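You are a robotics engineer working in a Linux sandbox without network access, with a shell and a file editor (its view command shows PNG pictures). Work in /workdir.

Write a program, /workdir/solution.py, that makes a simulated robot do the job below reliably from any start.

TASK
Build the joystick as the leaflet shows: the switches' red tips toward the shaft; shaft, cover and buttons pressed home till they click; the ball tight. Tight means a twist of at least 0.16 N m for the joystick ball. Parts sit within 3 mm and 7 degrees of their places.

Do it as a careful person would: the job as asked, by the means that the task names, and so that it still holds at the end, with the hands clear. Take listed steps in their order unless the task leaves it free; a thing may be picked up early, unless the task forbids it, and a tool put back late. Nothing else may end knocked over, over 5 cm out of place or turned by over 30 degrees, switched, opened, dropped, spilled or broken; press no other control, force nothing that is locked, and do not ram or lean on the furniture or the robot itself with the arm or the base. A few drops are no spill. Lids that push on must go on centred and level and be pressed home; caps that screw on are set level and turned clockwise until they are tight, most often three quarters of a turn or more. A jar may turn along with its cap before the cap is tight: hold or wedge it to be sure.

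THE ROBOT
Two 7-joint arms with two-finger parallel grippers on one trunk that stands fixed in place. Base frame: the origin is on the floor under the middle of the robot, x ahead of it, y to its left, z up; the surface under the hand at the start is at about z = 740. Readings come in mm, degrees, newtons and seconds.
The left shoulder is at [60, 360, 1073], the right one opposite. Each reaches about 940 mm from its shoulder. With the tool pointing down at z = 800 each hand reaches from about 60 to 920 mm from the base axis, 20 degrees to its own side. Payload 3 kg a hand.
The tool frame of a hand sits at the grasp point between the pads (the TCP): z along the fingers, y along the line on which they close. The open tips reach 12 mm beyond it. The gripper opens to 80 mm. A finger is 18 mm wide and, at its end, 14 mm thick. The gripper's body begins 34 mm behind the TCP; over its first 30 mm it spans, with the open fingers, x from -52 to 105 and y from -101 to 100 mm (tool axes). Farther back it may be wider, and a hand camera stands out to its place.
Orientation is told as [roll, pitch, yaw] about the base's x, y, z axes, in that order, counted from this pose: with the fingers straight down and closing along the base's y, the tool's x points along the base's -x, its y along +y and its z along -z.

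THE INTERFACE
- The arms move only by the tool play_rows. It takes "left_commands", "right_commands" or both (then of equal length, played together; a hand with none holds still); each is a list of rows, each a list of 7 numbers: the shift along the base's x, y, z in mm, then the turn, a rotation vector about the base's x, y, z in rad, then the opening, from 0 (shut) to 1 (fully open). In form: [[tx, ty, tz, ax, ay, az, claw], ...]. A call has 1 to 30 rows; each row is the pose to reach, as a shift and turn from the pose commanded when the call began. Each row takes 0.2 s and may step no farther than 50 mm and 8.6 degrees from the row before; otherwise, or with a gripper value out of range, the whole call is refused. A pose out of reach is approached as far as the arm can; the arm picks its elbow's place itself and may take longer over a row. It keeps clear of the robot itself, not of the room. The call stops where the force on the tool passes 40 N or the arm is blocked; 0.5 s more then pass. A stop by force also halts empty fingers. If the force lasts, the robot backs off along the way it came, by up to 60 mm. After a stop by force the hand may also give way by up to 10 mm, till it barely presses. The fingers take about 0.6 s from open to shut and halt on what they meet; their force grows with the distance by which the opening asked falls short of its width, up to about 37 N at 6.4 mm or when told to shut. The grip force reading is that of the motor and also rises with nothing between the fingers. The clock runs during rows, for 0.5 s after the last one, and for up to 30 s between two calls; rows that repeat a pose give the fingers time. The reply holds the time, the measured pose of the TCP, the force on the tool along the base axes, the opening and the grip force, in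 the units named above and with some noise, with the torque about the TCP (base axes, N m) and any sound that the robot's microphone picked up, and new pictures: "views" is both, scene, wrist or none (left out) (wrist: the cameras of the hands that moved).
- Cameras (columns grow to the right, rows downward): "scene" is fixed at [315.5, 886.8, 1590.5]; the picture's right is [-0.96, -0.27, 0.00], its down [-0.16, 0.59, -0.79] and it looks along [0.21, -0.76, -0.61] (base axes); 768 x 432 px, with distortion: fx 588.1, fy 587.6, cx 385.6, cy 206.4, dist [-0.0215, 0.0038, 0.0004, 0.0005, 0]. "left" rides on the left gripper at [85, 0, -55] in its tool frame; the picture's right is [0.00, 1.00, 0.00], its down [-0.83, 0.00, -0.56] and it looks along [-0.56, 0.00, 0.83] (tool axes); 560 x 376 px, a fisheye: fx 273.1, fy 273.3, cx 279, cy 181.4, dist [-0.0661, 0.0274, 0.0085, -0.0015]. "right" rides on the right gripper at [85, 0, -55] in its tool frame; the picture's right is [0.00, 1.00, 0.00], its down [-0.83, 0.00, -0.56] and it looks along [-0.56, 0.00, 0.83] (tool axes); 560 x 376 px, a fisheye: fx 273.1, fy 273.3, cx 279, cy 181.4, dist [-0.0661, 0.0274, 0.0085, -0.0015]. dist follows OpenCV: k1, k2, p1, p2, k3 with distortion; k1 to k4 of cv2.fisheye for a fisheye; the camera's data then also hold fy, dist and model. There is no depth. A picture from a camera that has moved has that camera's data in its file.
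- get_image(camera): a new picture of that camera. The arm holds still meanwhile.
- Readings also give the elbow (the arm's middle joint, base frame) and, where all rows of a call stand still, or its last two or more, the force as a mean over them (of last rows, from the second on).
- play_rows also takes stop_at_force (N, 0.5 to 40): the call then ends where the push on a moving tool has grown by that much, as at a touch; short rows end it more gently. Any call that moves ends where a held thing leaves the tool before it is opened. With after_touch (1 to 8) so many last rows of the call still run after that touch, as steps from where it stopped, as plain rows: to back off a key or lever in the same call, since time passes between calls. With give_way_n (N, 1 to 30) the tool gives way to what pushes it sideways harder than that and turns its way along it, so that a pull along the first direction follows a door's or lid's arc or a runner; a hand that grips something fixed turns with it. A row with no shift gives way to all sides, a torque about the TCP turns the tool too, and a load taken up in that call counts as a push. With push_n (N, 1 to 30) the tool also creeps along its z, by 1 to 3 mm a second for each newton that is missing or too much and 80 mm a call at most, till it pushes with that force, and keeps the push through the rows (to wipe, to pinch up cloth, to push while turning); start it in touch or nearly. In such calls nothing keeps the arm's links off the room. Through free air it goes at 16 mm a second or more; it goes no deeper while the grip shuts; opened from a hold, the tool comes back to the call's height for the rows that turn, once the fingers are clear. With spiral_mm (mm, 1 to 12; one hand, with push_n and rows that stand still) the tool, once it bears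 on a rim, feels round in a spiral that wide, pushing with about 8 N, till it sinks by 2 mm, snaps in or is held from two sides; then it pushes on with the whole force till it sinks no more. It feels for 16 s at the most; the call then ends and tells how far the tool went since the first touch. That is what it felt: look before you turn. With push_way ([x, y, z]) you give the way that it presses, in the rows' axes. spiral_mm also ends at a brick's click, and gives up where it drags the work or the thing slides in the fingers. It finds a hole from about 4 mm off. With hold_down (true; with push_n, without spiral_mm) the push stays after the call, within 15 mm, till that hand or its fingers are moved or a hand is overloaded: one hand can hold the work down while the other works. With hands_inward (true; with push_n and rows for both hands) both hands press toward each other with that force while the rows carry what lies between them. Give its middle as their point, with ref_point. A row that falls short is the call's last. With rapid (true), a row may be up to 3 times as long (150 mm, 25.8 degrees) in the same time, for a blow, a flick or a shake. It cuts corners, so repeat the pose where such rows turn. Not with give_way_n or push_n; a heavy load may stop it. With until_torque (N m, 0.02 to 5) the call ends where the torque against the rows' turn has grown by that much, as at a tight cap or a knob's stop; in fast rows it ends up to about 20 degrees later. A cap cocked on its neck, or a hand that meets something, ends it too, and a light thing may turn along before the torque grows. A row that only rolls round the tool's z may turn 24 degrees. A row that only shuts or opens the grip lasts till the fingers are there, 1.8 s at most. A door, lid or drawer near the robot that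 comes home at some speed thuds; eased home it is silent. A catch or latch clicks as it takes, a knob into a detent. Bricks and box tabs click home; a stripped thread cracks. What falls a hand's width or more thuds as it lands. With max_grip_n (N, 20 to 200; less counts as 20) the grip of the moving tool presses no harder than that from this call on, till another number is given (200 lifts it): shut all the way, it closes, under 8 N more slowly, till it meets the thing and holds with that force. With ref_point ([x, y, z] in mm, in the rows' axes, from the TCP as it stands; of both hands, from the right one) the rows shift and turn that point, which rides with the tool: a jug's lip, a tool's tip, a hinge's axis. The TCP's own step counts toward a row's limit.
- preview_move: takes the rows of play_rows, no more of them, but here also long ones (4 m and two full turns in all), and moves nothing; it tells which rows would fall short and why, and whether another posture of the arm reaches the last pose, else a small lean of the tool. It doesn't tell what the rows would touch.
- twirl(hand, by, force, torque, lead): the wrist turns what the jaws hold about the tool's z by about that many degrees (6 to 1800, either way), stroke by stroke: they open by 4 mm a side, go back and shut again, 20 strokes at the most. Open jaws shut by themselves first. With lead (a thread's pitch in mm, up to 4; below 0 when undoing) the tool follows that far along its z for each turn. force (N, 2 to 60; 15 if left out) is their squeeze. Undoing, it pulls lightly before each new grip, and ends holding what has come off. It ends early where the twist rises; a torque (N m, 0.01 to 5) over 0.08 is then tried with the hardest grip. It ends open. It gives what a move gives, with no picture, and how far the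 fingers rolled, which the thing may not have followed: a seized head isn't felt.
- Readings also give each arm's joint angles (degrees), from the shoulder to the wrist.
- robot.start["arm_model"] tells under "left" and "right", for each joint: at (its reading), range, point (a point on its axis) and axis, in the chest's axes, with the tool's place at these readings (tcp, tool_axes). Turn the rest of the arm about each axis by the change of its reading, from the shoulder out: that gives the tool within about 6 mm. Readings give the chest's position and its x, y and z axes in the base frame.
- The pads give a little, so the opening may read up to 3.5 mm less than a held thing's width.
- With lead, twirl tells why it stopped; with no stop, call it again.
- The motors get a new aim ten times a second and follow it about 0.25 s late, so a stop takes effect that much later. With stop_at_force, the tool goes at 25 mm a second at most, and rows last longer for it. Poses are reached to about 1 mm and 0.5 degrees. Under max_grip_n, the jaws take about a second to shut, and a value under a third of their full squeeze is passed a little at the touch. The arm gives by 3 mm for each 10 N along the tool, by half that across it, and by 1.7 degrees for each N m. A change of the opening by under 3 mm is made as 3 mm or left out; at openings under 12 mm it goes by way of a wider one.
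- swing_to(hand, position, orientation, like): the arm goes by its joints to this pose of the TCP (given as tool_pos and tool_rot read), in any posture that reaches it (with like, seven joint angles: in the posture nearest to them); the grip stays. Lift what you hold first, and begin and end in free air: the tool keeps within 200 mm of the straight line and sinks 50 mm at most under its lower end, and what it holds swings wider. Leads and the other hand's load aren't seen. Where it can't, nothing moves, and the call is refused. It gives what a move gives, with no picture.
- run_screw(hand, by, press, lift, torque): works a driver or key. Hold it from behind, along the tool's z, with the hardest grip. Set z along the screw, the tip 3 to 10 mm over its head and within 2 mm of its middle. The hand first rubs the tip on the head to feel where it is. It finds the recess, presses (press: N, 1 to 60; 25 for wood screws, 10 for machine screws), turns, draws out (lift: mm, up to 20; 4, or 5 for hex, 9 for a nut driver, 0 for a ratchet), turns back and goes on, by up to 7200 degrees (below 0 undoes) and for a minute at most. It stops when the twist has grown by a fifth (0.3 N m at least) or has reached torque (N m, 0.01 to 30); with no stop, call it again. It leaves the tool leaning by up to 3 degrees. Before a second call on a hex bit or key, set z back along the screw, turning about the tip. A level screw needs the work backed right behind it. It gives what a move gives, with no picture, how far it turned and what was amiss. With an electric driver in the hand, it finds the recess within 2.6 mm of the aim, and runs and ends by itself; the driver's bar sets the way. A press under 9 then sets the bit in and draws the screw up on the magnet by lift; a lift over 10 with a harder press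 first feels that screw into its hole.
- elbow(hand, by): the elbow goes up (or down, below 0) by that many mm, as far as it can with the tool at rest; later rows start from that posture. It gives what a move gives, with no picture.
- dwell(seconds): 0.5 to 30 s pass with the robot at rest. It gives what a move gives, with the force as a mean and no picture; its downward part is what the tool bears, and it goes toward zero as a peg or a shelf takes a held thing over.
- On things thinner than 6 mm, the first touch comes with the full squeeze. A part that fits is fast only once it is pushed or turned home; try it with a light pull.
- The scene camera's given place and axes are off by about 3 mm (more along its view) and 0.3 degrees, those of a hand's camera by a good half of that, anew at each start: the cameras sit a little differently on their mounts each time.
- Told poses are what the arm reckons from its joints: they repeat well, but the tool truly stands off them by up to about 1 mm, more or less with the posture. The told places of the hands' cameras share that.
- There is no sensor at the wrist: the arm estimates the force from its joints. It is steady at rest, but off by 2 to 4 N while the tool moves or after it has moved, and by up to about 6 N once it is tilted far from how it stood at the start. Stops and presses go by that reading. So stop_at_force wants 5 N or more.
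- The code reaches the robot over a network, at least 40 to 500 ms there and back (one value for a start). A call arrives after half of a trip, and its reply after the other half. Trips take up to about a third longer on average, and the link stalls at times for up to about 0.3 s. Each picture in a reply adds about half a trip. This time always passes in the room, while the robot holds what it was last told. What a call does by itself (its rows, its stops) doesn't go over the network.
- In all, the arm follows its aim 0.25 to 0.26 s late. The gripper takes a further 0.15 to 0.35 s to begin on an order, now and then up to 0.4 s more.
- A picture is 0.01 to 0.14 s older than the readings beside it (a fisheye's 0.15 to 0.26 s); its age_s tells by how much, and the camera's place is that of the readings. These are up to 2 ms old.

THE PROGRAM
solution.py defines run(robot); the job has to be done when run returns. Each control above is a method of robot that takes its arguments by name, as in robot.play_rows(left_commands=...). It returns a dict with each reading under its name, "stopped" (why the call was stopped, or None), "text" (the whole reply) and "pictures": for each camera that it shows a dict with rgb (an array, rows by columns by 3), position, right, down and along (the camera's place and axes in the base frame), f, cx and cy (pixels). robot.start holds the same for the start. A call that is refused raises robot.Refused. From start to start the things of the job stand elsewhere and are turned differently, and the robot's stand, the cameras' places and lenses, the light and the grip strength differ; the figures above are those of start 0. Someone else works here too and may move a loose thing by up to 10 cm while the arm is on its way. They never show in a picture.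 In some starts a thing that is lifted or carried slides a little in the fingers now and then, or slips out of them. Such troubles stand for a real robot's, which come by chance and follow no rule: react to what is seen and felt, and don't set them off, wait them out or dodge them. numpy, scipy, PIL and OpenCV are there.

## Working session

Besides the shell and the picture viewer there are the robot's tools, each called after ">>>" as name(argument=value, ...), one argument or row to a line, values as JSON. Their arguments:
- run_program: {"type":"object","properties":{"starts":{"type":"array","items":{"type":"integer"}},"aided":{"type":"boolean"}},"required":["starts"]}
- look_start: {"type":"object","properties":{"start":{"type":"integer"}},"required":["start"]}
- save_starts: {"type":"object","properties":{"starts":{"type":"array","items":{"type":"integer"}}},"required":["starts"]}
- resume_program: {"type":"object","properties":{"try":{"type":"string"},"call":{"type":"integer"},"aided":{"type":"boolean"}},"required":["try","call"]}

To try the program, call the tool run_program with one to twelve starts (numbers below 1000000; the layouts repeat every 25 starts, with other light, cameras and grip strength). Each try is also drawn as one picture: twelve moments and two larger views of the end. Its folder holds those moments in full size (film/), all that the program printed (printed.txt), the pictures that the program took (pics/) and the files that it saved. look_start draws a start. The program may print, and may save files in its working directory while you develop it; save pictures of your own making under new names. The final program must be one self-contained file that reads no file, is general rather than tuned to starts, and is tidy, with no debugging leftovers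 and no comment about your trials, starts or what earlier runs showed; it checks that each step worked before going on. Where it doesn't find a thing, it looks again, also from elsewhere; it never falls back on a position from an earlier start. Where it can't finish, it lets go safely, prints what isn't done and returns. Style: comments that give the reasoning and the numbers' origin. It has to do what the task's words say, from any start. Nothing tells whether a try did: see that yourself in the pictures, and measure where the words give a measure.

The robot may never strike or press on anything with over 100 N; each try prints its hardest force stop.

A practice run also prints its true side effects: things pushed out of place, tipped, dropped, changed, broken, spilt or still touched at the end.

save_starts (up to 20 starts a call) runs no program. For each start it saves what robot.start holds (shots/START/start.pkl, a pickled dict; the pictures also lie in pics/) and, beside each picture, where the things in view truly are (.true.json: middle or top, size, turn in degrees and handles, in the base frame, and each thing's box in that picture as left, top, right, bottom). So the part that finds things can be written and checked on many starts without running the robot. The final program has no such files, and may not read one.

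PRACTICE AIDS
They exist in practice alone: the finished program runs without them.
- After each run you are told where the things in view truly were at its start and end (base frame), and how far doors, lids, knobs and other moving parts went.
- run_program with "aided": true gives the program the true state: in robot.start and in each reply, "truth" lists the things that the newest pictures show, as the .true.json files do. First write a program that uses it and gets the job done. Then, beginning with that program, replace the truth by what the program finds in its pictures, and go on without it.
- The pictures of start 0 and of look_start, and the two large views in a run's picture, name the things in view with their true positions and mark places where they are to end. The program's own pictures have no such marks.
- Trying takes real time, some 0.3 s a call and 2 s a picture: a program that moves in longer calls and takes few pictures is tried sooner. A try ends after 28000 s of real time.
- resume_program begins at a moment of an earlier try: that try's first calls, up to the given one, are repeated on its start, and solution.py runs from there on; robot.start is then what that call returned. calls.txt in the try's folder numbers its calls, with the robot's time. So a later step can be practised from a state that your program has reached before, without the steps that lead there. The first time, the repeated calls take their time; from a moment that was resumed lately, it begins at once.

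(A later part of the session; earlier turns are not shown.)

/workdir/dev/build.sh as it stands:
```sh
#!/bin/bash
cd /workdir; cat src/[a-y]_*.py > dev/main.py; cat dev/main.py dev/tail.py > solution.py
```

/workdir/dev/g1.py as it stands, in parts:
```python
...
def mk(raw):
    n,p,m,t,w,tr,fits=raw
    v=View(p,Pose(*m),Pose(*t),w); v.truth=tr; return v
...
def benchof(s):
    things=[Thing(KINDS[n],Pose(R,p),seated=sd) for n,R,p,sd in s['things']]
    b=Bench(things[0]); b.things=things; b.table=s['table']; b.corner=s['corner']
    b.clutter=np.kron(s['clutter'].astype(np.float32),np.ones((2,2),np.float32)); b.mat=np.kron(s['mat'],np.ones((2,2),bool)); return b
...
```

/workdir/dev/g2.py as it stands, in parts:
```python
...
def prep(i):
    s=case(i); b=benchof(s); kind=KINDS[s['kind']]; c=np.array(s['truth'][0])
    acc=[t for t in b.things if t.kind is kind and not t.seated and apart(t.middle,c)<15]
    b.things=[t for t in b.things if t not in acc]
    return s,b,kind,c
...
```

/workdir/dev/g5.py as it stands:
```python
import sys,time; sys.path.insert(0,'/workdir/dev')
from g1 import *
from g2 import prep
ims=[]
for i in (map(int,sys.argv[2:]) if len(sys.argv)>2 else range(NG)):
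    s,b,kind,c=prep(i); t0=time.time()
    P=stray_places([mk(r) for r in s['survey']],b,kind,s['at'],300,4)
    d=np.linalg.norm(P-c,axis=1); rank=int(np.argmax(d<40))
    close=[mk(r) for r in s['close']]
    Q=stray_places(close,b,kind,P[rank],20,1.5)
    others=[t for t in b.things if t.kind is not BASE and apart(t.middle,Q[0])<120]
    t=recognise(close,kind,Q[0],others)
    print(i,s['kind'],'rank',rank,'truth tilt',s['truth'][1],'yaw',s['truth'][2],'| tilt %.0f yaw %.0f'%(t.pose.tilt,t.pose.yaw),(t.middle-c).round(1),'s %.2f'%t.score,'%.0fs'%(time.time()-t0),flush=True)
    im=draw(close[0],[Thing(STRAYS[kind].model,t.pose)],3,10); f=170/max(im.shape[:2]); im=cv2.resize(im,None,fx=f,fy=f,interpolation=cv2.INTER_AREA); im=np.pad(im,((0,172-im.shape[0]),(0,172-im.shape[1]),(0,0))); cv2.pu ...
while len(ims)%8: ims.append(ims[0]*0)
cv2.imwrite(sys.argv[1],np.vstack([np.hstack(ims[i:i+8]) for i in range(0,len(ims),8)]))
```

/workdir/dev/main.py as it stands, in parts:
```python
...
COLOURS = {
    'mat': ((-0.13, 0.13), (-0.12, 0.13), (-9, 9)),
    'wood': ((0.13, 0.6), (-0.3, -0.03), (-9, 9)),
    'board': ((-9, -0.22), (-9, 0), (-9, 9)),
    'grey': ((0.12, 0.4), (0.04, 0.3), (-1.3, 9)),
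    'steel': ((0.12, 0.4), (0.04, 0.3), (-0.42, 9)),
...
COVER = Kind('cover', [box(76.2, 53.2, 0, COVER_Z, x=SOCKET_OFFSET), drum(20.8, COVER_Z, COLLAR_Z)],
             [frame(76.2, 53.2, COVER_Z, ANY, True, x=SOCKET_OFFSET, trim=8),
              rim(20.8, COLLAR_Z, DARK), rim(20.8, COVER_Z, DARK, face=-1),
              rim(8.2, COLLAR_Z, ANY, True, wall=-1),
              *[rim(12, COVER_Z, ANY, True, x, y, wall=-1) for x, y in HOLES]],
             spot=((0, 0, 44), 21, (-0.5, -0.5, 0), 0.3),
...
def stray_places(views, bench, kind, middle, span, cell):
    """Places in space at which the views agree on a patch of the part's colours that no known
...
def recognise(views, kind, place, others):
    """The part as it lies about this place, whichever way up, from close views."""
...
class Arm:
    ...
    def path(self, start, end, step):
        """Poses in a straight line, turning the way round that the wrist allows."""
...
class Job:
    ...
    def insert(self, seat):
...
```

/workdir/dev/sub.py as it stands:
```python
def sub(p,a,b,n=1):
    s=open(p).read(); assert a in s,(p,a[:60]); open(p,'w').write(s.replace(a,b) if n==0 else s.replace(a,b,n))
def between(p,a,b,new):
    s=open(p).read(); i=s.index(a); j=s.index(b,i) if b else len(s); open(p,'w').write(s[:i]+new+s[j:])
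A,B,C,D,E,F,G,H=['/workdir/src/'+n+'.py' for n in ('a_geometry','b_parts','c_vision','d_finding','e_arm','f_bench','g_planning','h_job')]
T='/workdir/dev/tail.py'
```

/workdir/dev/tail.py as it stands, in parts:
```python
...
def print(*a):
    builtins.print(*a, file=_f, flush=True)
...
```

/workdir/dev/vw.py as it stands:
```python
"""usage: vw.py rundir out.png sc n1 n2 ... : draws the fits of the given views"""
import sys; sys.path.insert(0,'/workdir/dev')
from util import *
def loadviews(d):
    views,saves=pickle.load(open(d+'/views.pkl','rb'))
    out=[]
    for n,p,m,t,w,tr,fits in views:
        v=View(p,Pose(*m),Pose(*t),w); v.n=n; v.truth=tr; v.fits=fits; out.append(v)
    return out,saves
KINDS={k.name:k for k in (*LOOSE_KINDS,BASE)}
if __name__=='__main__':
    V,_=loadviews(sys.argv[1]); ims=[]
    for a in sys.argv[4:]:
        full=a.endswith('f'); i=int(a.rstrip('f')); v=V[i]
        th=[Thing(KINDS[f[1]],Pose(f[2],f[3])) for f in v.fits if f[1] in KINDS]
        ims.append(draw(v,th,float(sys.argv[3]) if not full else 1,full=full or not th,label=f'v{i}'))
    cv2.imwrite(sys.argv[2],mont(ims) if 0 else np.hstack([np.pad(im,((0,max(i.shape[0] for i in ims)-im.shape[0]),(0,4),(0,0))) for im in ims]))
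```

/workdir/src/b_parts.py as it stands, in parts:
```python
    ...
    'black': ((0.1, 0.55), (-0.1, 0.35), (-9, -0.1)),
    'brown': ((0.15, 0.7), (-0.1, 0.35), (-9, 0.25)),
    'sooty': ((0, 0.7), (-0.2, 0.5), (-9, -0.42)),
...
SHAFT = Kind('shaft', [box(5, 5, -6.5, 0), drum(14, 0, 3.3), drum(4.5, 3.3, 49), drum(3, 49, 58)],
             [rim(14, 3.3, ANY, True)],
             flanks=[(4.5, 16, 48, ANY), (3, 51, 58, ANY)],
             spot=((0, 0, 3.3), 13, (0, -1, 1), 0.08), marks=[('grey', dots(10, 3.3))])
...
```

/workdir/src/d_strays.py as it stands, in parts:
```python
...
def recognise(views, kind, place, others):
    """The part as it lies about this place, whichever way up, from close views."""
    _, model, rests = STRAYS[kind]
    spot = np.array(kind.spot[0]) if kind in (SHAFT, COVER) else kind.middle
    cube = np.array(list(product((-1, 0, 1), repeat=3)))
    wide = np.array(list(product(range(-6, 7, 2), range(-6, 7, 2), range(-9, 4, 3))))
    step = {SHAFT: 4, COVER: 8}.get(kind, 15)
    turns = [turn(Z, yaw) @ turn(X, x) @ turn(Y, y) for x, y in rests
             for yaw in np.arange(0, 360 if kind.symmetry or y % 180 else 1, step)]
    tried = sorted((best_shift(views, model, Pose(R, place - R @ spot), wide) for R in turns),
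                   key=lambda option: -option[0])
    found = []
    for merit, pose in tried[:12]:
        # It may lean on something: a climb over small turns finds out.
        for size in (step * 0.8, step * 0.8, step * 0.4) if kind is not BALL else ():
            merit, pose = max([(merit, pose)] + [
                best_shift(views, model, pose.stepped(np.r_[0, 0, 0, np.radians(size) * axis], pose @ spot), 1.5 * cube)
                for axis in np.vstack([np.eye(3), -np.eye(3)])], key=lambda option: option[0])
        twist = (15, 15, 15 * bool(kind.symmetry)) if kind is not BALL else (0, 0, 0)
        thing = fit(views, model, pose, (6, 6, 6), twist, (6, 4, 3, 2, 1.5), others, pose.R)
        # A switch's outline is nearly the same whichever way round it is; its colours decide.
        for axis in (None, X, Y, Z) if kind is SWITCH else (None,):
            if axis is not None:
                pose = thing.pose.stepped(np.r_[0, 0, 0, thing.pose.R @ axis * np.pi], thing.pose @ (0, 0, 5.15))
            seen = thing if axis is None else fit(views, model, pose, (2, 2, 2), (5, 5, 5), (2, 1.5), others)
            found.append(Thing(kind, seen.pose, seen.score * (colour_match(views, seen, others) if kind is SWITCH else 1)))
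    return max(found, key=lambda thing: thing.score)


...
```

```bash
cd /workdir; sed -n '401,$p' src/h_job.py
```

```text
        bench.things += doubtful[:bench.missing(suspect.kind)] if doubtful else []
        bench.map_clutter(self.overview)

    def recover(self, trouble):
        """Frees the hands, finds out where everything is now, and stands up what has fallen."""
        bench = self.bench
        self.ball_fell |= bool(trouble.suspect) and trouble.suspect.kind is BALL and trouble.radius > 50
        self.free_hand(self.left)
        self.free_hand(self.right)
        self.tuck_elbow()
        self.find_strays(trouble)
        # A ring or a switch may have fallen right into its place.
        due = next(seat.kind for seat in SEATS if seat not in self.done)
        for seat, thing in product(SEATS, bench.loose(due)):
            step = thing.pose.step_to(bench.base.pose @ seat.pose)
            if (seat.kind is due and (due in RINGS or due is SWITCH) and seat not in self.done
                    and np.linalg.norm(step[:3]) < 2.5 and thing.pose.tilt < 1
                    and (due in RINGS or abs(step[5]) < np.radians(5))):
                thing.pose, thing.seated = bench.base.pose @ seat.pose, True
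                self.done.append(seat)
        for thing in [thing for kind in STRAYS for thing in bench.loose(kind)]:
            if thing in bench.things:
                self.set_right(thing)

    # ---- seating

    def track_base(self, views):
        """Fits the base again, or the cover once that is on: a touch may have shifted it."""
        bench, anchor = self.bench, self.bench.anchor
        others = [t for t in bench.things if t.seated and t not in (anchor, bench.base)]
        seen = refit(views, anchor, 0.3, (6, 4, 3, 2, 1.5), others)
        trace('base', seen, anchor)
        if seen.score < 0.7 * SURE:
            raise Trouble('the base is no longer where it was')
        bench.move_base(seen.pose @ anchor.pose.inverse @ bench.base.pose)

    def feel_in(self, seat, home):
        """Lowers the part into its seat, where the hand is at `home`. Returns whether it's in."""
        arm, aim, inside = self.right, home, seat.inside

        def touch(pose, rise):
            if rise:
                arm.move(Pose(pose.R, (*arm.aim.p[:2], arm.tool.p[2] + rise)))
            arm.move(Pose(pose.R, (*pose.p[:2], arm.aim.p[2])))
            arm.lower(pose + Z * -3, step=2)
            trace('gap', arm.tool.p - home.p)
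            return arm.tool.p[2] - home.p[2]

        for attempt in range(4):
            if touch(aim, 6 * bool(attempt)) < inside:
                return True
            # The hand lands up to 1 mm off its aim, which is more than the play of the fits.
            aim = aim + -0.7 * (arm.tool.p - home.p) * (1, 1, 0)
            if attempt == 0 and seat.ledge:
                # A part that has slid down in the fingers stops high even in its seat. A touch
                # that is surely on the ledge tells how far it has slid.
                inside += max(touch(home + 3 * home.R[:, 1], seat.ledge + 2.5) - seat.ledge, 0)
        if seat.kind is SHAFT:
            return self.turn_in(home, home.p[2] + inside)
        arm.push([arm.aim] * 3, 10, spiral_mm=2.5)
        arm.aim = arm.tool
        arm.lower(arm.aim + Z * (home.p[2] - 3 - arm.aim.p[2]), step=2)
        trace('gap', arm.tool.p - home.p)
        return arm.tool.p[2] < home.p[2] + inside

    def turn_in(self, home, level):
        """Unless the shaft comes from the block, its square foot may stand any way round. Turned
        under a light push, it sinks in within a quarter turn. Returns whether it did."""
        arm = self.right
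        step = np.r_[0, 0, 0, Z * np.radians(-3 if arm.wrist_roll(home) > 0 else 3)]
        for n in range(1, 33):
            pose = home.stepped(n * step, self.bench.base.pose.p)
            arm.push([Pose(pose.R, (*pose.p[:2], arm.aim.p[2]))] * 2, 6)
            trace('gap', arm.tool.p - home.p)
            if arm.tool.p[2] < level:
                return True
        return False

    def click_home(self, seat, clicks):
        """Presses till a click is heard. The fits give at about 25 N; a call stops at 40."""
        arm = self.right
        for force in (28, 37, 37):
            arm.press(force)
            if arm.clicks > clicks:
                return
            # A part that is wedged askew straightens itself when the fingers let go of it.
            arm.set_opening(release_opening(GRIPS[seat.kind]))
            arm.set_opening(0)
        raise Trouble(f'the {seat.name} does not click')

    def screw_on(self):
        """Turns the ball till it is tight. The thread takes just under six turns."""
        arm, caught = self.right, False
        for squeeze in (20, 20, 20, 40, 40, 40):
            arm.note(self.robot.twirl(hand=arm.side, by=720, force=squeeze, torque=BALL_TORQUE,
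                                      lead=1.0))
            arm.aim, arm.opening, stopped = arm.tool, arm.width, arm.reply['stopped']
            arm.set_opening(0)  # this also tells if the ball has fallen off
            if stopped:
                caught = True
                if self.twist_held() >= TIGHT:
                    return
        if caught:  # lifting the ball would lift the joystick
            self.let_go(arm, release_opening(GRIPS[BALL]))
            raise Stuck('the ball does not get tight')
        self.ball_fell = True  # its hole may not be where it was taken to be
        raise Trouble('the ball does not take the thread')

    def twist_held(self):
        """Twists the ball a little at a time, as far as the pads hold or up to BALL_TORQUE.
        Pushing down keeps the base from turning along. The twist is how much the reading, which
        is steady at rest, falls when the fingers open."""
        arm = self.right

        def reading():
            arm.settle()
            return arm.reply['right_moment'][2]

        arm.push([arm.aim] * 3, 10)
        slack = reading()
        for _ in range(6):
            arm.push([arm.aim.stepped(np.r_[0, 0, 0, -Z * np.radians(2)], arm.aim.p)] * 2, 10)
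            if (twisted := reading()) > slack + BALL_TORQUE:
                break
        arm.set_opening(release_opening(GRIPS[BALL]))
        trace('note', 'twist %.2f %.2f %d' % (twisted - reading(), twisted - slack, _))
        return twisted - reading()

    def is_in_place(self, thing, views):
        """Whether the views show the part in its seat, to within the 3 mm that the task allows."""
        self.track_base(views)
        others = [other for other in self.bench.things if other.seated and other is not thing]
        seen = refit(views, thing, others=others)
        trace('seated', seen, thing)
        return seen.score > 0.7 * SURE and apart(seen.pose.p, thing.pose.p) < 2.5

    def insert(self, seat):
        arm, bench = self.right, self.bench
        if seat in self.done:
            return
        self.tuck_elbow()
        grasp = self.choose_grasp(seat)

        def tool(height):
            held = arm.held.pose if arm.held else grasp.hand.inverse
            return bench.base.pose @ seat.pose @ upright(z=height, yaw=grasp.turn) @ held.inverse

        # Seen from the posture in which the part will go in, the arm's own faults cancel out.
        views = [self.look_down(arm, tool(0), 60)]
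        self.track_base(views)
        self.pick(grasp)
        clicks = arm.clicks
        for _ in range(3):
            self.travel(arm, tool(seat.entry + 10))
            views.append(arm.look())
            self.track_base(views)
            if self.feel_in(seat, tool(0)):
                break
            arm.move(Pose(arm.aim.R, (*arm.aim.p[:2], tool(seat.entry + 10).p[2])))
            views = [self.look_down(arm, tool(seat.entry), 35)]
            self.track_base(views)
        else:
            raise Trouble(f'the {seat.name} does not go in')
        if seat.clicks:
            self.click_home(seat, clicks)
            trace('pressed', arm.tool.p - tool(0).p, arm.clicks - clicks)
        if seat.kind is BALL:
            self.screw_on()
        home = Pose(arm.aim.R, tool(0).p)
        thing = self.let_go(arm, release_opening(GRIPS[seat.kind]))
        thing.pose, thing.seated = bench.base.pose @ seat.pose, True
        self.done.append(seat)
        # The click or the twist vouches for the parts that are fast. The others only lie there.
        if not (seat.clicks or seat.kind is BALL
                or self.is_in_place(thing, [self.look_down(arm, home, 70)])
                or self.is_in_place(thing, self.look_round(thing.middle))):
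            self.done.remove(seat)
            thing.seated = False
            raise Trouble(f'the {seat.name} is not in its place', thing)

    # ---- the whole

    def persist(self, name, step, *arguments):
        """Does a step, and after any trouble sorts things out and tries it anew."""
        last = None
        for _ in range(10):
            try:
                if last and self.bench:
                    self.recover(last)
                return step(*arguments)
            except Trouble as trouble:
                print(f'{name}: {trouble}')
                last = trouble
        raise Stuck(str(last))

    def install(self, seat):
        self.persist(seat.name, self.insert, seat)

    def build(self):
        self.persist('survey', self.set_up)
        self.persist('far parts', self.gather)
        for seat in SEATS:
            self.install(seat)

    def stand_down(self):
        """Leaves nothing in the fingers, and both hands clear of the work."""
        for arm in (self.left, self.right):
            try:
                self.free_hand(arm)
            except Trouble:
                if arm.held:  # there is no free place for the part: it is set down where it is
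                    arm.lower(Pose(arm.aim.R, (*arm.aim.p[:2], self.bench.table)))
                    self.let_go(arm, WIDE)


def run(robot):
    job = Job(robot)
    try:
        job.build()
        print('The joystick is built.')
    except Stuck as reason:
        print(f'Stopped, as {reason}. Not done:',
              ', '.join(seat.name for seat in SEATS if seat not in job.done))
    finally:
        job.stand_down()
```

```bash
cd /workdir; cat dev/g1.py dev/g2.py dev/util.py dev/rebench.py dev/c9.py | head -150; ls runs | tail -15; df -h /workdir | tail -1
```

```text
import sys; sys.path.insert(0,'/workdir/dev')
from vw import *
import glob,os
def mk(raw):
    n,p,m,t,w,tr,fits=raw
    v=View(p,Pose(*m),Pose(*t),w); v.truth=tr; return v
def extract():
    os.makedirs('gal',exist_ok=True); i=0
    for d in sorted(glob.glob('runs/027_*')):
        try: V,S=pickle.load(open(d+'/views.pkl','rb'))
        except Exception as e: continue
        for k,s in (S or {}).items():
            if isinstance(k,tuple):
                a,b,c=s['i']; s['survey']=V[a:b]; s['close']=V[b:c]; s['dir']=d
                pickle.dump(s,open(f'gal/{i:02d}.pkl','wb')); i+=1
def case(i): return pickle.load(open(f'gal/{i:02d}.pkl','rb'))
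def benchof(s):
    things=[Thing(KINDS[n],Pose(R,p),seated=sd) for n,R,p,sd in s['things']]
    b=Bench(things[0]); b.things=things; b.table=s['table']; b.corner=s['corner']
    b.clutter=np.kron(s['clutter'].astype(np.float32),np.ones((2,2),np.float32)); b.mat=np.kron(s['mat'],np.ones((2,2),bool)); return b
NG=len(glob.glob('gal/*.pkl'))
if __name__=='__main__':
    extract(); ims=[]
    for i in range(len(glob.glob('gal/*.pkl'))):
        s=case(i); c=np.array(s['truth'][0]); 
        print(i,s['dir'][-2:],s['kind'],s['truth'],len(s['close']))
        if s['truth'][1]==0: continue
        row=[]
        for v in map(mk,s['close'][:4:2]):
            u=v.pixels(c).astype(int); R=60
            im=np.pad(v.rgb,((R,R),(R,R),(0,0)))[max(u[1],0):max(u[1],0)+2*R,max(u[0],0):max(u[0],0)+2*R,::-1].astype(np.uint8)
            im=cv2.resize(im,(180,180),interpolation=cv2.INTER_CUBIC); row.append(im)
        if len(row)<2: continue
        im=np.hstack(row); cv2.putText(im,f"{i} {s['kind']} t{s['truth'][1]} z{c[2]:.0f}",(2,12),0,0.45,(255,255,255)); ims.append(im)
    while len(ims)%4: ims.append(ims[0]*0)
    cv2.imwrite('/tmp/g1.png',np.vstack([np.hstack(ims[i:i+4]) for i in range(0,len(ims),4)]))
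import sys,time; sys.path.insert(0,'/workdir/dev')
from g1 import *
RIM=[box(76,4,0,BOARD_Z+1,SOCKET_OFFSET,s*49.5) for s in (-1,1)]+[box(4,53,0,BOARD_Z+1,SOCKET_OFFSET+s*72.5) for s in (-1,1)]
HUES={SWITCH:('grey','black','red'),SHAFT:('grey','cream'),BUSH:('red',),BUTTON:('yellow',),SLEEVE:('blue',),BALL:('blue',),WASHER:('black',),COVER:('black',)}
def vote(views,bench,kind,centre,span,height,cell):
    radius=kind.spot[1]
    grid=np.stack(np.meshgrid(*[np.arange(c-span,c+span,cell) for c in centre[:2]],bench.table+np.arange(2,height,cell),indexing='ij'),-1)
    solids=[(t.pose,s) for t in bench.things for s in t.kind.solids[t.seated and t.kind in (BASE,COVER):]]+[(bench.base.pose,s) for s in RIM]*(not any(t.kind is COVER and t.seated for t in bench.things))
    tot=cnt=0
    for v in views:
        mask=np.uint8(v.has_colour(v.rgb,*HUES[kind]))
        for pose,solid in solids+[(v.tool,s) for s in v.hand[:6]]:
            uv=v.pixels(pose@solid.skin(8)); hull=cv2.convexHull(np.int32(uv.round()))
            cv2.fillConvexPoly(mask,hull,0); cv2.polylines(mask,[hull],True,0,3)
        px=v.focal[0]/np.linalg.norm(v.pose.p-(*centre[:2],bench.table))
        mask=cv2.morphologyEx(mask,cv2.MORPH_OPEN,disc(int(round(2*px))))
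        yy,xx=np.ogrid[:mask.shape[0],:mask.shape[1]]
        lens=np.float32(np.hypot(xx-v.centre[0],yy-v.centre[1])<LENS_CIRCLE)
        blur=cv2.GaussianBlur(mask*lens,(0,0),0.7*radius*px)
        uv=v.pixels(grid).reshape(len(grid),-1,2).astype(np.float32)
        tot=tot+cv2.remap(blur,uv,None,cv2.INTER_LINEAR); cnt=cnt+cv2.remap(lens,uv,None,cv2.INTER_LINEAR)
    vol=(tot/(cnt+0.5)).reshape(grid.shape[:3])
    n=int(2*radius/cell)|1
    pk=(vol>0.12)&(vol==ndimage.maximum_filter(vol,(n,n,2*vol.shape[2])))
    P=grid[pk]; m=vol[pk]; ok=bench.clutter[bench.cells(P)]<40; P,m=P[ok],m[ok]
    o=np.argsort(-m); return P[o],m[o]
def prep(i):
    s=case(i); b=benchof(s); kind=KINDS[s['kind']]; c=np.array(s['truth'][0])
    acc=[t for t in b.things if t.kind is kind and not t.seated and apart(t.middle,c)<15]
    b.things=[t for t in b.things if t not in acc]
    return s,b,kind,c
if __name__=='__main__':
  for i in (map(int,sys.argv[1:]) if len(sys.argv)>1 else range(NG)):
    s,b,kind,c=prep(i)
    t0=time.time()
    P,m=vote([mk(r) for r in s['survey']],b,kind,s['at'],200,80,4)
    d=np.linalg.norm(P-c,axis=1); 
    t1=time.time()-t0
    Q,_=vote([mk(r) for r in s['close']],b,kind,P[d.argmin()],20,80,1.5) if len(P) else ([],0)
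    print(i,s['kind'],s['truth'][1],'n',len(P),[(round(float(a),2),int(e),int(apart(p,s['at']))) for a,e,p in zip(m,d,P)][:5], (P[d.argmin()]-c).round() if len(P) else None,(Q[0]-c).round(1) if len(Q) else None,'%.1fs'%t1,flush=True)
import sys,pickle,json; sys.path.insert(0,'/workdir/dev')
from main import *
from mont import mont
CAMPOSE=Pose(np.array([[0,1,0],[-0.827,0,-0.562],[-0.562,0,0.827]]).T,(85,0,-55))
u_,_,v_=np.linalg.svd(CAMPOSE.R); CAMPOSE.R=u_@v_
def mkview(p,mount=Pose(),w=80):
    v=View(p,mount,None,w); v.tool=v.told@CAMPOSE.inverse; return v
def draw(v,things,sc=3,pad=25,others=(),full=False,label=''):
    uvs=[];oks=[]
    for t in things:
        P,uv,n,tn=v.outline(t.kind,t.pose); s=v.shows(P,others); uvs.append(uv); oks.append(s)
    uv=np.vstack(uvs) if uvs else np.zeros((0,2)); ok=np.concatenate(oks) if oks else []
    if full: lo=np.array([0,0]); hi=np.array([560,376])
    else: lo=np.clip(uv.min(0)-pad,0,(540,356)).astype(int); hi=np.clip(uv.max(0)+pad,(20,20),(560,376)).astype(int)
    im=cv2.resize(v.rgb[lo[1]:hi[1],lo[0]:hi[0],::-1].astype(np.uint8),None,fx=sc,fy=sc,interpolation=cv2.INTER_CUBIC)
    for u,o in zip(uv,ok): cv2.circle(im,tuple(np.round((u-lo+0.5)*sc-0.5).astype(int).tolist()),1 if sc>1.5 else 0,(255,255,0) if o else (255,0,255),-1)
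    if label: cv2.putText(im,label,(3,12),0,0.4,(255,255,255))
    return im
def ps(t): return f'{t.kind.name} ({t.pose.p[0]:.2f},{t.pose.p[1]:.2f},{t.pose.p[2]:.2f}) yaw {t.pose.yaw:.1f} tilt {t.pose.tilt:.1f} s={t.score:.2f}'
NAMES={'micro switch':SWITCH,'centring bush':BUSH,'dust washer':WASHER,'shaft sleeve':SLEEVE,'joystick shaft':SHAFT,'joystick cover':COVER,'fire button':BUTTON,'joystick ball':BALL,'joystick base':BASE,'parts block':BLOCK}
def truths(ts):
    d={}
    for t in ts:
        if t['name'] in NAMES:
            k=NAMES[t['name']]; R=turn(Z,t['yaw']); p=np.array(t['centre'])-R@k.middle
            d[(k.name,tuple(t['centre']))]=Thing(k,Pose(R,p))
    return list(d.values())
def loadsurvey(d):
    log=pickle.load(open(d+'/log.pkl','rb'))
    V={n:View(p,Pose(),Pose(R,t),w) for n,p,R,t,w,_ in log}
    return V,truths([t for l in log for t in l[5]])
import glob
SURV=['runs/012_start1']+sorted(glob.glob('runs/013_*'))
from vw import *
from t10 import benchpic
def rebench(d,first=5):
    V,S=loadviews(d)
    base=max(notice(V[0],[BASE],740) or notice(V[1],[BASE],740),key=lambda t:t.score); base.seated=True
    b=Bench(base); views=V[first:first+7]
    b.things=choose(identify(views,LOOSE_KINDS,b.table),[base]); b.map_clutter(views); return b,views
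if __name__=='__main__':
    b,views=rebench(sys.argv[1])
    h=b.clutter; im=cv2.applyColorMap(np.uint8(np.clip(Obstacles(b).heights[0]-740,0,255)),cv2.COLORMAP_TURBO)[::-1,::-1]
    top=TopView(views[0],740,*(c+np.arange(0,n,2.) for c,n in zip(b.corner,b.SIZE)))
    top2=TopView(views[6],740,*(c+np.arange(0,n,2.) for c,n in zip(b.corner,b.SIZE)))
    cv2.imwrite('m.png',np.hstack([cv2.resize(im,None,fx=.5,fy=.5),top.rgb[::-1,::-1,::-1],top2.rgb[::-1,::-1,::-1]]))
from vw import *
import glob
for d in sorted(glob.glob('runs/032_*'))+sorted(glob.glob('runs/026_*'))[:6]:
    views,S=pickle.load(open(d+'/views.pkl','rb')); out=[]
    for n,p,m,t,w,tr,fits in views:
        for f in fits:
            if f[0]=='again' and f[1]=='cover' and f[4]>0.6 and len(out)<1:
                v=View(p,Pose(*m),Pose(*t),w); P=Pose(f[2],f[3])
                col=P@dots(15,46.5); top=P@dots(32,COVER_Z)
                a=np.median(shade(v.colours(col))-v.mat,0); b=np.median(shade(v.colours(top))-v.mat,0)
                out.append(f'{a.round(2)} {b.round(2)}')
    print(d[5:],*out)
029_start5
030_start5
031_start5
032_start0
032_start13
032_start23
032_start32
032_start35
032_start39
032_start40
032_start42
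032_start45
032_start47
032_start53
032_start9
/dev/vda        252G  7.6G   74G  10% /
```

```bash
cd /workdir; cat dev/vw.py | head -30; cat > dev/g7.py <<'E'
import sys,time; sys.path.insert(0,'/workdir/dev')
from g1 import *
from g2 import prep
import main
opts={'black':((0.1,0.55),(-0.1,0.35),(-9,-0.1)),
 'b1':((0.3,0.7),(-0.15,0.35),(-9,0.12)),
 'b2':((0.15,0.7),(-0.15,0.35),(-9,0.03)),
 'b3':((0.28,0.7),(-0.15,0.35),(-9,0.05)),
 'b4':((0.3,0.7),(-0.15,0.35),(-9,0.25))}
cases=[]
for i in (20,22,24):
    s,b,kind,c=prep(i); cases.append((i,b,[mk(r) for r in s['survey']],[mk(r) for r in s['close']],s['at'],c,s['truth']))
V,S=pickle.load(open('runs/032_start32/views.pkl','rb'))
sv=[s for k,s in S.items() if s['seat']=='cover'][0]
b=benchof(sv); b.things=[t for t in b.things if t.kind is not COVER]
close=[mk(r) for r in V[57:61]]
for name,o in opts.items():
    main.COLOURS['brown']=o
    for i,bb,sur,cl,at,c,tr in cases:
        P=stray_places(sur,bb,COVER,at,300,4); d=np.linalg.norm(P-c,axis=1)
        rank=int(np.argmax(d<45)) if (d<45).any() else None
        Q=stray_places(cl,bb,COVER,P[rank],36,1.5)[:2] if rank is not None else []
        print(name,i,tr[1],'rank',rank,[ (q-c).round() for q in Q])
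    print(name,'32',stray_places(close,b,COVER,np.array((790.9,123.6,785)),36,1.5)[:2])
E
dev/build.sh; cd dev; python3 - <<'E'
import os; os.chdir('/workdir'); exec(open('dev/g7.py').read())
E
```

```text
"""usage: vw.py rundir out.png sc n1 n2 ... : draws the fits of the given views"""
import sys; sys.path.insert(0,'/workdir/dev')
from util import *
def loadviews(d):
    views,saves=pickle.load(open(d+'/views.pkl','rb'))
    out=[]
    for n,p,m,t,w,tr,fits in views:
        v=View(p,Pose(*m),Pose(*t),w); v.n=n; v.truth=tr; v.fits=fits; out.append(v)
    return out,saves
KINDS={k.name:k for k in (*LOOSE_KINDS,BASE)}
if __name__=='__main__':
    V,_=loadviews(sys.argv[1]); ims=[]
    for a in sys.argv[4:]:
        full=a.endswith('f'); i=int(a.rstrip('f')); v=V[i]
        th=[Thing(KINDS[f[1]],Pose(f[2],f[3])) for f in v.fits if f[1] in KINDS]
        ims.append(draw(v,th,float(sys.argv[3]) if not full else 1,full=full or not th,label=f'v{i}'))
    cv2.imwrite(sys.argv[2],mont(ims) if 0 else np.hstack([np.pad(im,((0,max(i.shape[0] for i in ims)-im.shape[0]),(0,4),(0,0))) for im in ims]))
black 20 15 rank 0 [array([-22.,  22.,  10.])]
black 22 27 rank 0 [array([-11.,  26.,  12.])]
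black 24 10 rank 0 [array([ 3., 31., 13.])]
black 32 []
b1 20 15 rank 0 [array([-28.,  22.,   7.])]
b1 22 27 rank 0 [array([-14.,  26.,  15.])]
b1 24 10 rank 0 [array([-2., 30., 11.])]
b1 32 [[805.9 126.6 777.9]]
b2 20 15 rank 0 [array([-27.,  21.,   8.])]
b2 22 27 rank 0 [array([-11.,  26.,  12.])]
b2 24 10 rank 0 [array([ 0., 28., 10.])]
b2 32 [[813.4 129.6 773.4]]
b3 20 15 rank 0 [array([-28.,  21.,   7.])]
b3 22 27 rank 0 [array([-11.,  26.,  12.])]
b3 24 10 rank 0 [array([ 0., 30., 10.])]
b3 32 [[811.9 134.1 770.4]]
b4 20 15 rank 0 [array([-43.,  18.,  -7.])]
b4 22 27 rank 0 [array([-14.,  26.,  14.]), array([-51.,  36., -30.])]
b4 24 10 rank 0 [array([-3., 30., 10.])]
b4 32 [[802.9 129.6 779.4]]
```

```bash
cd /workdir; python3 - <<'E'
import sys; sys.path.insert(0,'dev')
from sub import *
sub(B,"'brown': ((0.15, 0.7), (-0.1, 0.35), (-9, 0.25)),","'brown': ((0.3, 0.7), (-0.15, 0.35), (-9, 0.12)),")
E
dev/build.sh; python3 dev/g5.py m.png 20 22 24; python3 - <<'E'
import sys,time; sys.path.insert(0,'/workdir/dev')
from g1 import *
V,S=pickle.load(open('runs/032_start32/views.pkl','rb'))
sv=[s for k,s in S.items() if s['seat']=='cover'][0]
b=benchof(sv); b.things=[t for t in b.things if t.kind is not COVER]
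close=[mk(r) for r in V[57:61]]
Q=stray_places(close,b,COVER,np.array((790.9,123.6,785)),36,1.5)
t=recognise(close,COVER,Q[0],[]); print(ps(t),t.middle,[x for x in close[0].truth if 'cover' in x['name']])
E
```

```text
20 cover rank 0 truth tilt 15 yaw -25.0 | tilt 22 yaw -115 [-26.2 -11.3  -3.5] s 0.34 5s
22 cover rank 0 truth tilt 27 yaw -35.0 | tilt 27 yaw -35 [-0.6 -0.5  0.9] s 0.82 5s
24 cover rank 0 truth tilt 10 yaw -99.0 | tilt 10 yaw -99 [-0.5 -0.4  0.9] s 0.77 5s
cover (801.55,128.85,741.55) yaw -67.5 tilt 0.4 s=0.96 [810.90985819 106.05161393 764.89723422] [{'name': 'joystick cover', 'centre': [810.0, 106.0, 763.0], 'size': [152.0, 106.0, 47.0], 'yaw': -68.0, 'tilt': 0, 'foot_top_z': [740.0, 787.0]}]
```

```bash
cd /workdir; python3 - <<'E'
import sys; sys.path.insert(0,'dev')
from sub import *
S='/workdir/src/d_strays.py'
sub(S,"    step = {SHAFT: 4, COVER: 8}.get(kind, 15)\n","    if kind is COVER:  # its shaded sides have nearly its collar's colour, so the place is rougher\n        wide = 3 * np.array(list(product(range(-4, 5), range(-4, 5), range(-2, 3))))\n    step = {SHAFT: 4, COVER: 8}.get(kind, 15)\n")
E
dev/build.sh; python3 dev/g5.py m.png 20 22 24; python3 - <<'E'
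import sys,time; sys.path.insert(0,'/workdir/dev')
from g1 import *
V,S=pickle.load(open('runs/032_start32/views.pkl','rb'))
sv=[s for k,s in S.items() if s['seat']=='cover'][0]
b=benchof(sv); b.things=[t for t in b.things if t.kind is not COVER]
close=[mk(r) for r in V[57:61]]
Q=stray_places(close,b,COVER,np.array((790.9,123.6,785)),36,1.5)
t=recognise(close,COVER,Q[0],[]); print(ps(t),t.middle,[x for x in close[0].truth if 'cover' in x['name']])
E
```

```text
20 cover rank 0 truth tilt 15 yaw -25.0 | tilt 14 yaw -25 [0.6 0.6 0.6] s 0.84 7s
22 cover rank 0 truth tilt 27 yaw -35.0 | tilt 27 yaw -35 [-0.6 -0.5  0.9] s 0.81 7s
24 cover rank 0 truth tilt 10 yaw -99.0 | tilt 10 yaw -99 [-0.5 -0.4  0.9] s 0.76 8s
cover (801.54,128.85,741.55) yaw -67.5 tilt 0.4 s=0.96 [810.90963721 106.05161472 764.89723318] [{'name': 'joystick cover', 'centre': [810.0, 106.0, 763.0], 'size': [152.0, 106.0, 47.0], 'yaw': -68.0, 'tilt': 0, 'foot_top_z': [740.0, 787.0]}]
```

```bash
cd /workdir; awk 'length>100 {print FILENAME":"FNR": "length": "$0}' src/*.py | cut -c1-190
```

```text
src/b_parts.py:135: 102:                 for a, b, out in (((18.9, 14.25), (35.4, 14.25), -Y), ((19.5, 16.6), (37.7, 16.6), Y),
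src/b_parts.py:151: 102:               marks=[('steel', dots(5, 10.3)), ('red', dots(0.4, 7.7, y=9.8))], symmetry=360, count=4)
src/b_parts.py:168: 102:              marks=[('cream', dots(36, COVER_Z)), ('cream', dots(20, COVER_Z, 66, 21))], symmetry=360)
src/d_finding.py:72: 101:     for guess in sorted((t for v in views for t in notice(v, kinds, table)), key=lambda t: -t.score):
src/d_finding.py:85: 115:                   if BLOCK not in (thing.kind, other.kind) or {thing.kind, other.kind}.isdisjoint({SHAFT, WASHER})]
src/d_strays.py:21: 102:                   all_round(SWITCH, [frame(14, 7.9, 0, ANY, True, face=-1), corners(14, 7.9, 0, 10.3),
src/d_strays.py:26: 101:                  all_round(SHAFT, [rim(14, 0, ANY, True, face=-1), rim(3, 58)], [(4.5, 5, 17, ANY)]),
src/d_strays.py:31: 101:                   all_round(BUTTON, [rim(14.6, 18.5, YELLOW, True, face=-1), rim(11.4, 27, YELLOW)]),
src/d_strays.py:63: 102:         mask = cv2.morphologyEx(mask, cv2.MORPH_OPEN, disc(round(2 * px_per_mm)))  # no print or lines
src/d_strays.py:70: 101:     peaks = (merit > 0.1) & (merit == ndimage.maximum_filter(merit, (size, size, 2 * grid.shape[2])))
src/d_strays.py:71: 101:     peaks &= (bench.clutter[bench.cells(grid)] < 40) & (grid[..., 1] > bench.wall)  # nor the leaflet
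src/d_strays.py:106: 120:                 best_shift(views, model, pose.stepped(np.r_[0, 0, 0, np.radians(size) * axis], pose @ spot), 1.5 * cube)
src/d_strays.py:113: 113:                 pose = thing.pose.stepped(np.r_[0, 0, 0, thing.pose.R @ axis * np.pi], thing.pose @ (0, 0, 5.15))
src/d_strays.py:114: 109:             seen = thing if axis is None else fit(views, model, pose, (2, 2, 2), (5, 5, 5), (2, 1.5), others)
src/d_strays.py:115: 123:             found.append(Thing(kind, seen.pose, seen.score * (colour_match(views, seen, others) if kind is SWITCH else 1)))
src/e_arm.py:68: 106:             lost, self.held, self.aim = Thing(self.held.kind, self.tool @ self.held.pose), None, self.tool
src/e_arm.py:103: 101:         return {self.side + '_commands': [np.r_[self.aim.step_to(pose), self.opening / WIDE].tolist()
src/e_arm.py:130: 101:         if np.allclose(pose.p, self.aim.p, atol=0.2) and np.allclose(pose.R, self.aim.R, atol=0.002):
src/f_bench.py:16: 103:     return np.vstack([s.skin(pitch) for s in solids[:6]] + [s.skin(max(pitch, 6)) for s in solids[6:]])
src/f_bench.py:39: 104:         return next((thing for thing in self.things if thing.kind is COVER and thing.seated), self.base)
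src/f_bench.py:89: 101:         paper &= np.isin(labels, [n + 1 for n, (_, across) in enumerate(ndimage.find_objects(labels))
src/g_planning.py:74: 101:     Seat('cover', COVER, upright(z=COVER_SEAT), SHAFT_TOP - COVER_SEAT - COVER_Z + 4, 3.8, ledge=6.5,
src/g_planning.py:143: 101:     obstacles = Obstacles(bench, [thing, *(t for t in bench.things if t.kind is SHAFT and t.seated)])
src/g_planning.py:171: 103:     retakes = retakes or [Pose(facing(yaw), rest.p + Z * max(final.height, 14)) for yaw in final.turns]
src/g_planning.py:177: 104:             low_wrist = hand.tilt < 125 and abs(tool.R[:2, 2] @ unit((tool.p - arm.shoulder)[:2])) > 0.4
src/g_planning.py:186: 105:                         and obstacles.hand_room(place @ retake, final.opening) > 2 for retake in retakes)
src/g_planning.py:203: 108:         lines = [(bearing(axis), width) for axis, width in zip(R.T, (26.9, 18, 9.3)) if abs(axis[2]) < 0.45]
src/g_planning.py:236: 106:         options = [R for R in turned if set_down_height(kind, held, R)[1] < (0.1 if kind is SHAFT else 5)]
src/g_planning.py:250: 117:         plans.append((gain / 5 - 8 * (gain > 0) * (kind is SWITCH) * abs(R[2, 0]) + grasp.merit, grasp, R, [retake]))
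src/g_planning.py:266: 121:             shifts.append((min(gaps[-1].min(), 25) + min(reach, 0) + 20 * bench.mat[bench.cells(thing.middle + way[-1])],
src/g_planning.py:293: 101:     """The pose, brought into reach, drawn away from the wall and raised well clear of everything."""
src/g_planning.py:307: 102:     small = [thing.top for thing in bench.things if not thing.seated and thing.top < bench.table + 40]
src/g_planning.py:315: 102:         stops = [start, goal] if via is None else [start, Pose(start.R, via), Pose(goal.R, via), goal]
src/g_planning.py:333: 107:     return [first, *(pose if arm.spare_reach(pose) > 0 else arm.within_reach(pose) for pose in rest), goal]
src/h_job.py:15: 111: VIEWPOINTS = [Pose(facing(yaw, -56), place) for yaw, place in ((-90, (520, 30, 1060)), (-60, (470, 25, 1060)))]
src/h_job.py:62: 114:         aside = unit(tool.R[:, 0] * (1, 1, 0)) * np.clip(40 - (tool.R @ CAMERA)[:2] @ unit(tool.R[:2, 0]), -45, 0)
src/h_job.py:124: 107:         middle = bench.base.middle * (1, 1, 0) + Z * bench.table + self.rng.uniform(-25, 25, 3) * elsewhere
src/h_job.py:169: 102:             raise Trouble(f'the fingers did not close on the {thing.kind.name} as they should', thing)
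src/h_job.py:204: 109:         place = free_place(self.bench, arm, held, arm.held.pose, Grip(0, round(arm.width), 0), self.right, R)
src/h_job.py:221: 106:                 ways = ((grasp, thing.pose @ grasp.hand) for grasp in grasps(obstacles, arm, thing, grip))
src/h_job.py:222: 106:                 yield from islice((grasp for grasp, tool in ways if arm.confirms(tool + Z * 60, tool)), 3)
src/h_job.py:234: 104:             place = free_place(self.bench, grasp.arm, thing, grasp.hand.inverse, grasp.grip, self.right,
src/h_job.py:237: 104:                 trace('fetch', grasp.arm.side, thing, grasp.lean, grasp.grip.width, place.p, place.tilt)
src/h_job.py:267: 101:                 return any(pinch_grasps(Obstacles(self.bench, [thing, *without]), self.right, thing))
src/h_job.py:272: 102:         near = sorted((other for other in self.bench.things if other is not thing and not other.seated
src/h_job.py:273: 105:                        and other.kind not in (BLOCK, SHAFT) and apart(other.middle, thing.middle) < 200),
src/h_job.py:320: 101:             thing.pose = thing.pose.stepped(np.r_[0, 0, 0, thing.pose.R[:, 0] * np.pi], thing.middle)
src/h_job.py:354: 101:         """Picks up a ball that seems to stand and looks for its hole. Returns it as it then lies."""
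src/h_job.py:407: 104:         self.ball_fell |= bool(trouble.suspect) and trouble.suspect.kind is BALL and trouble.radius > 50
```

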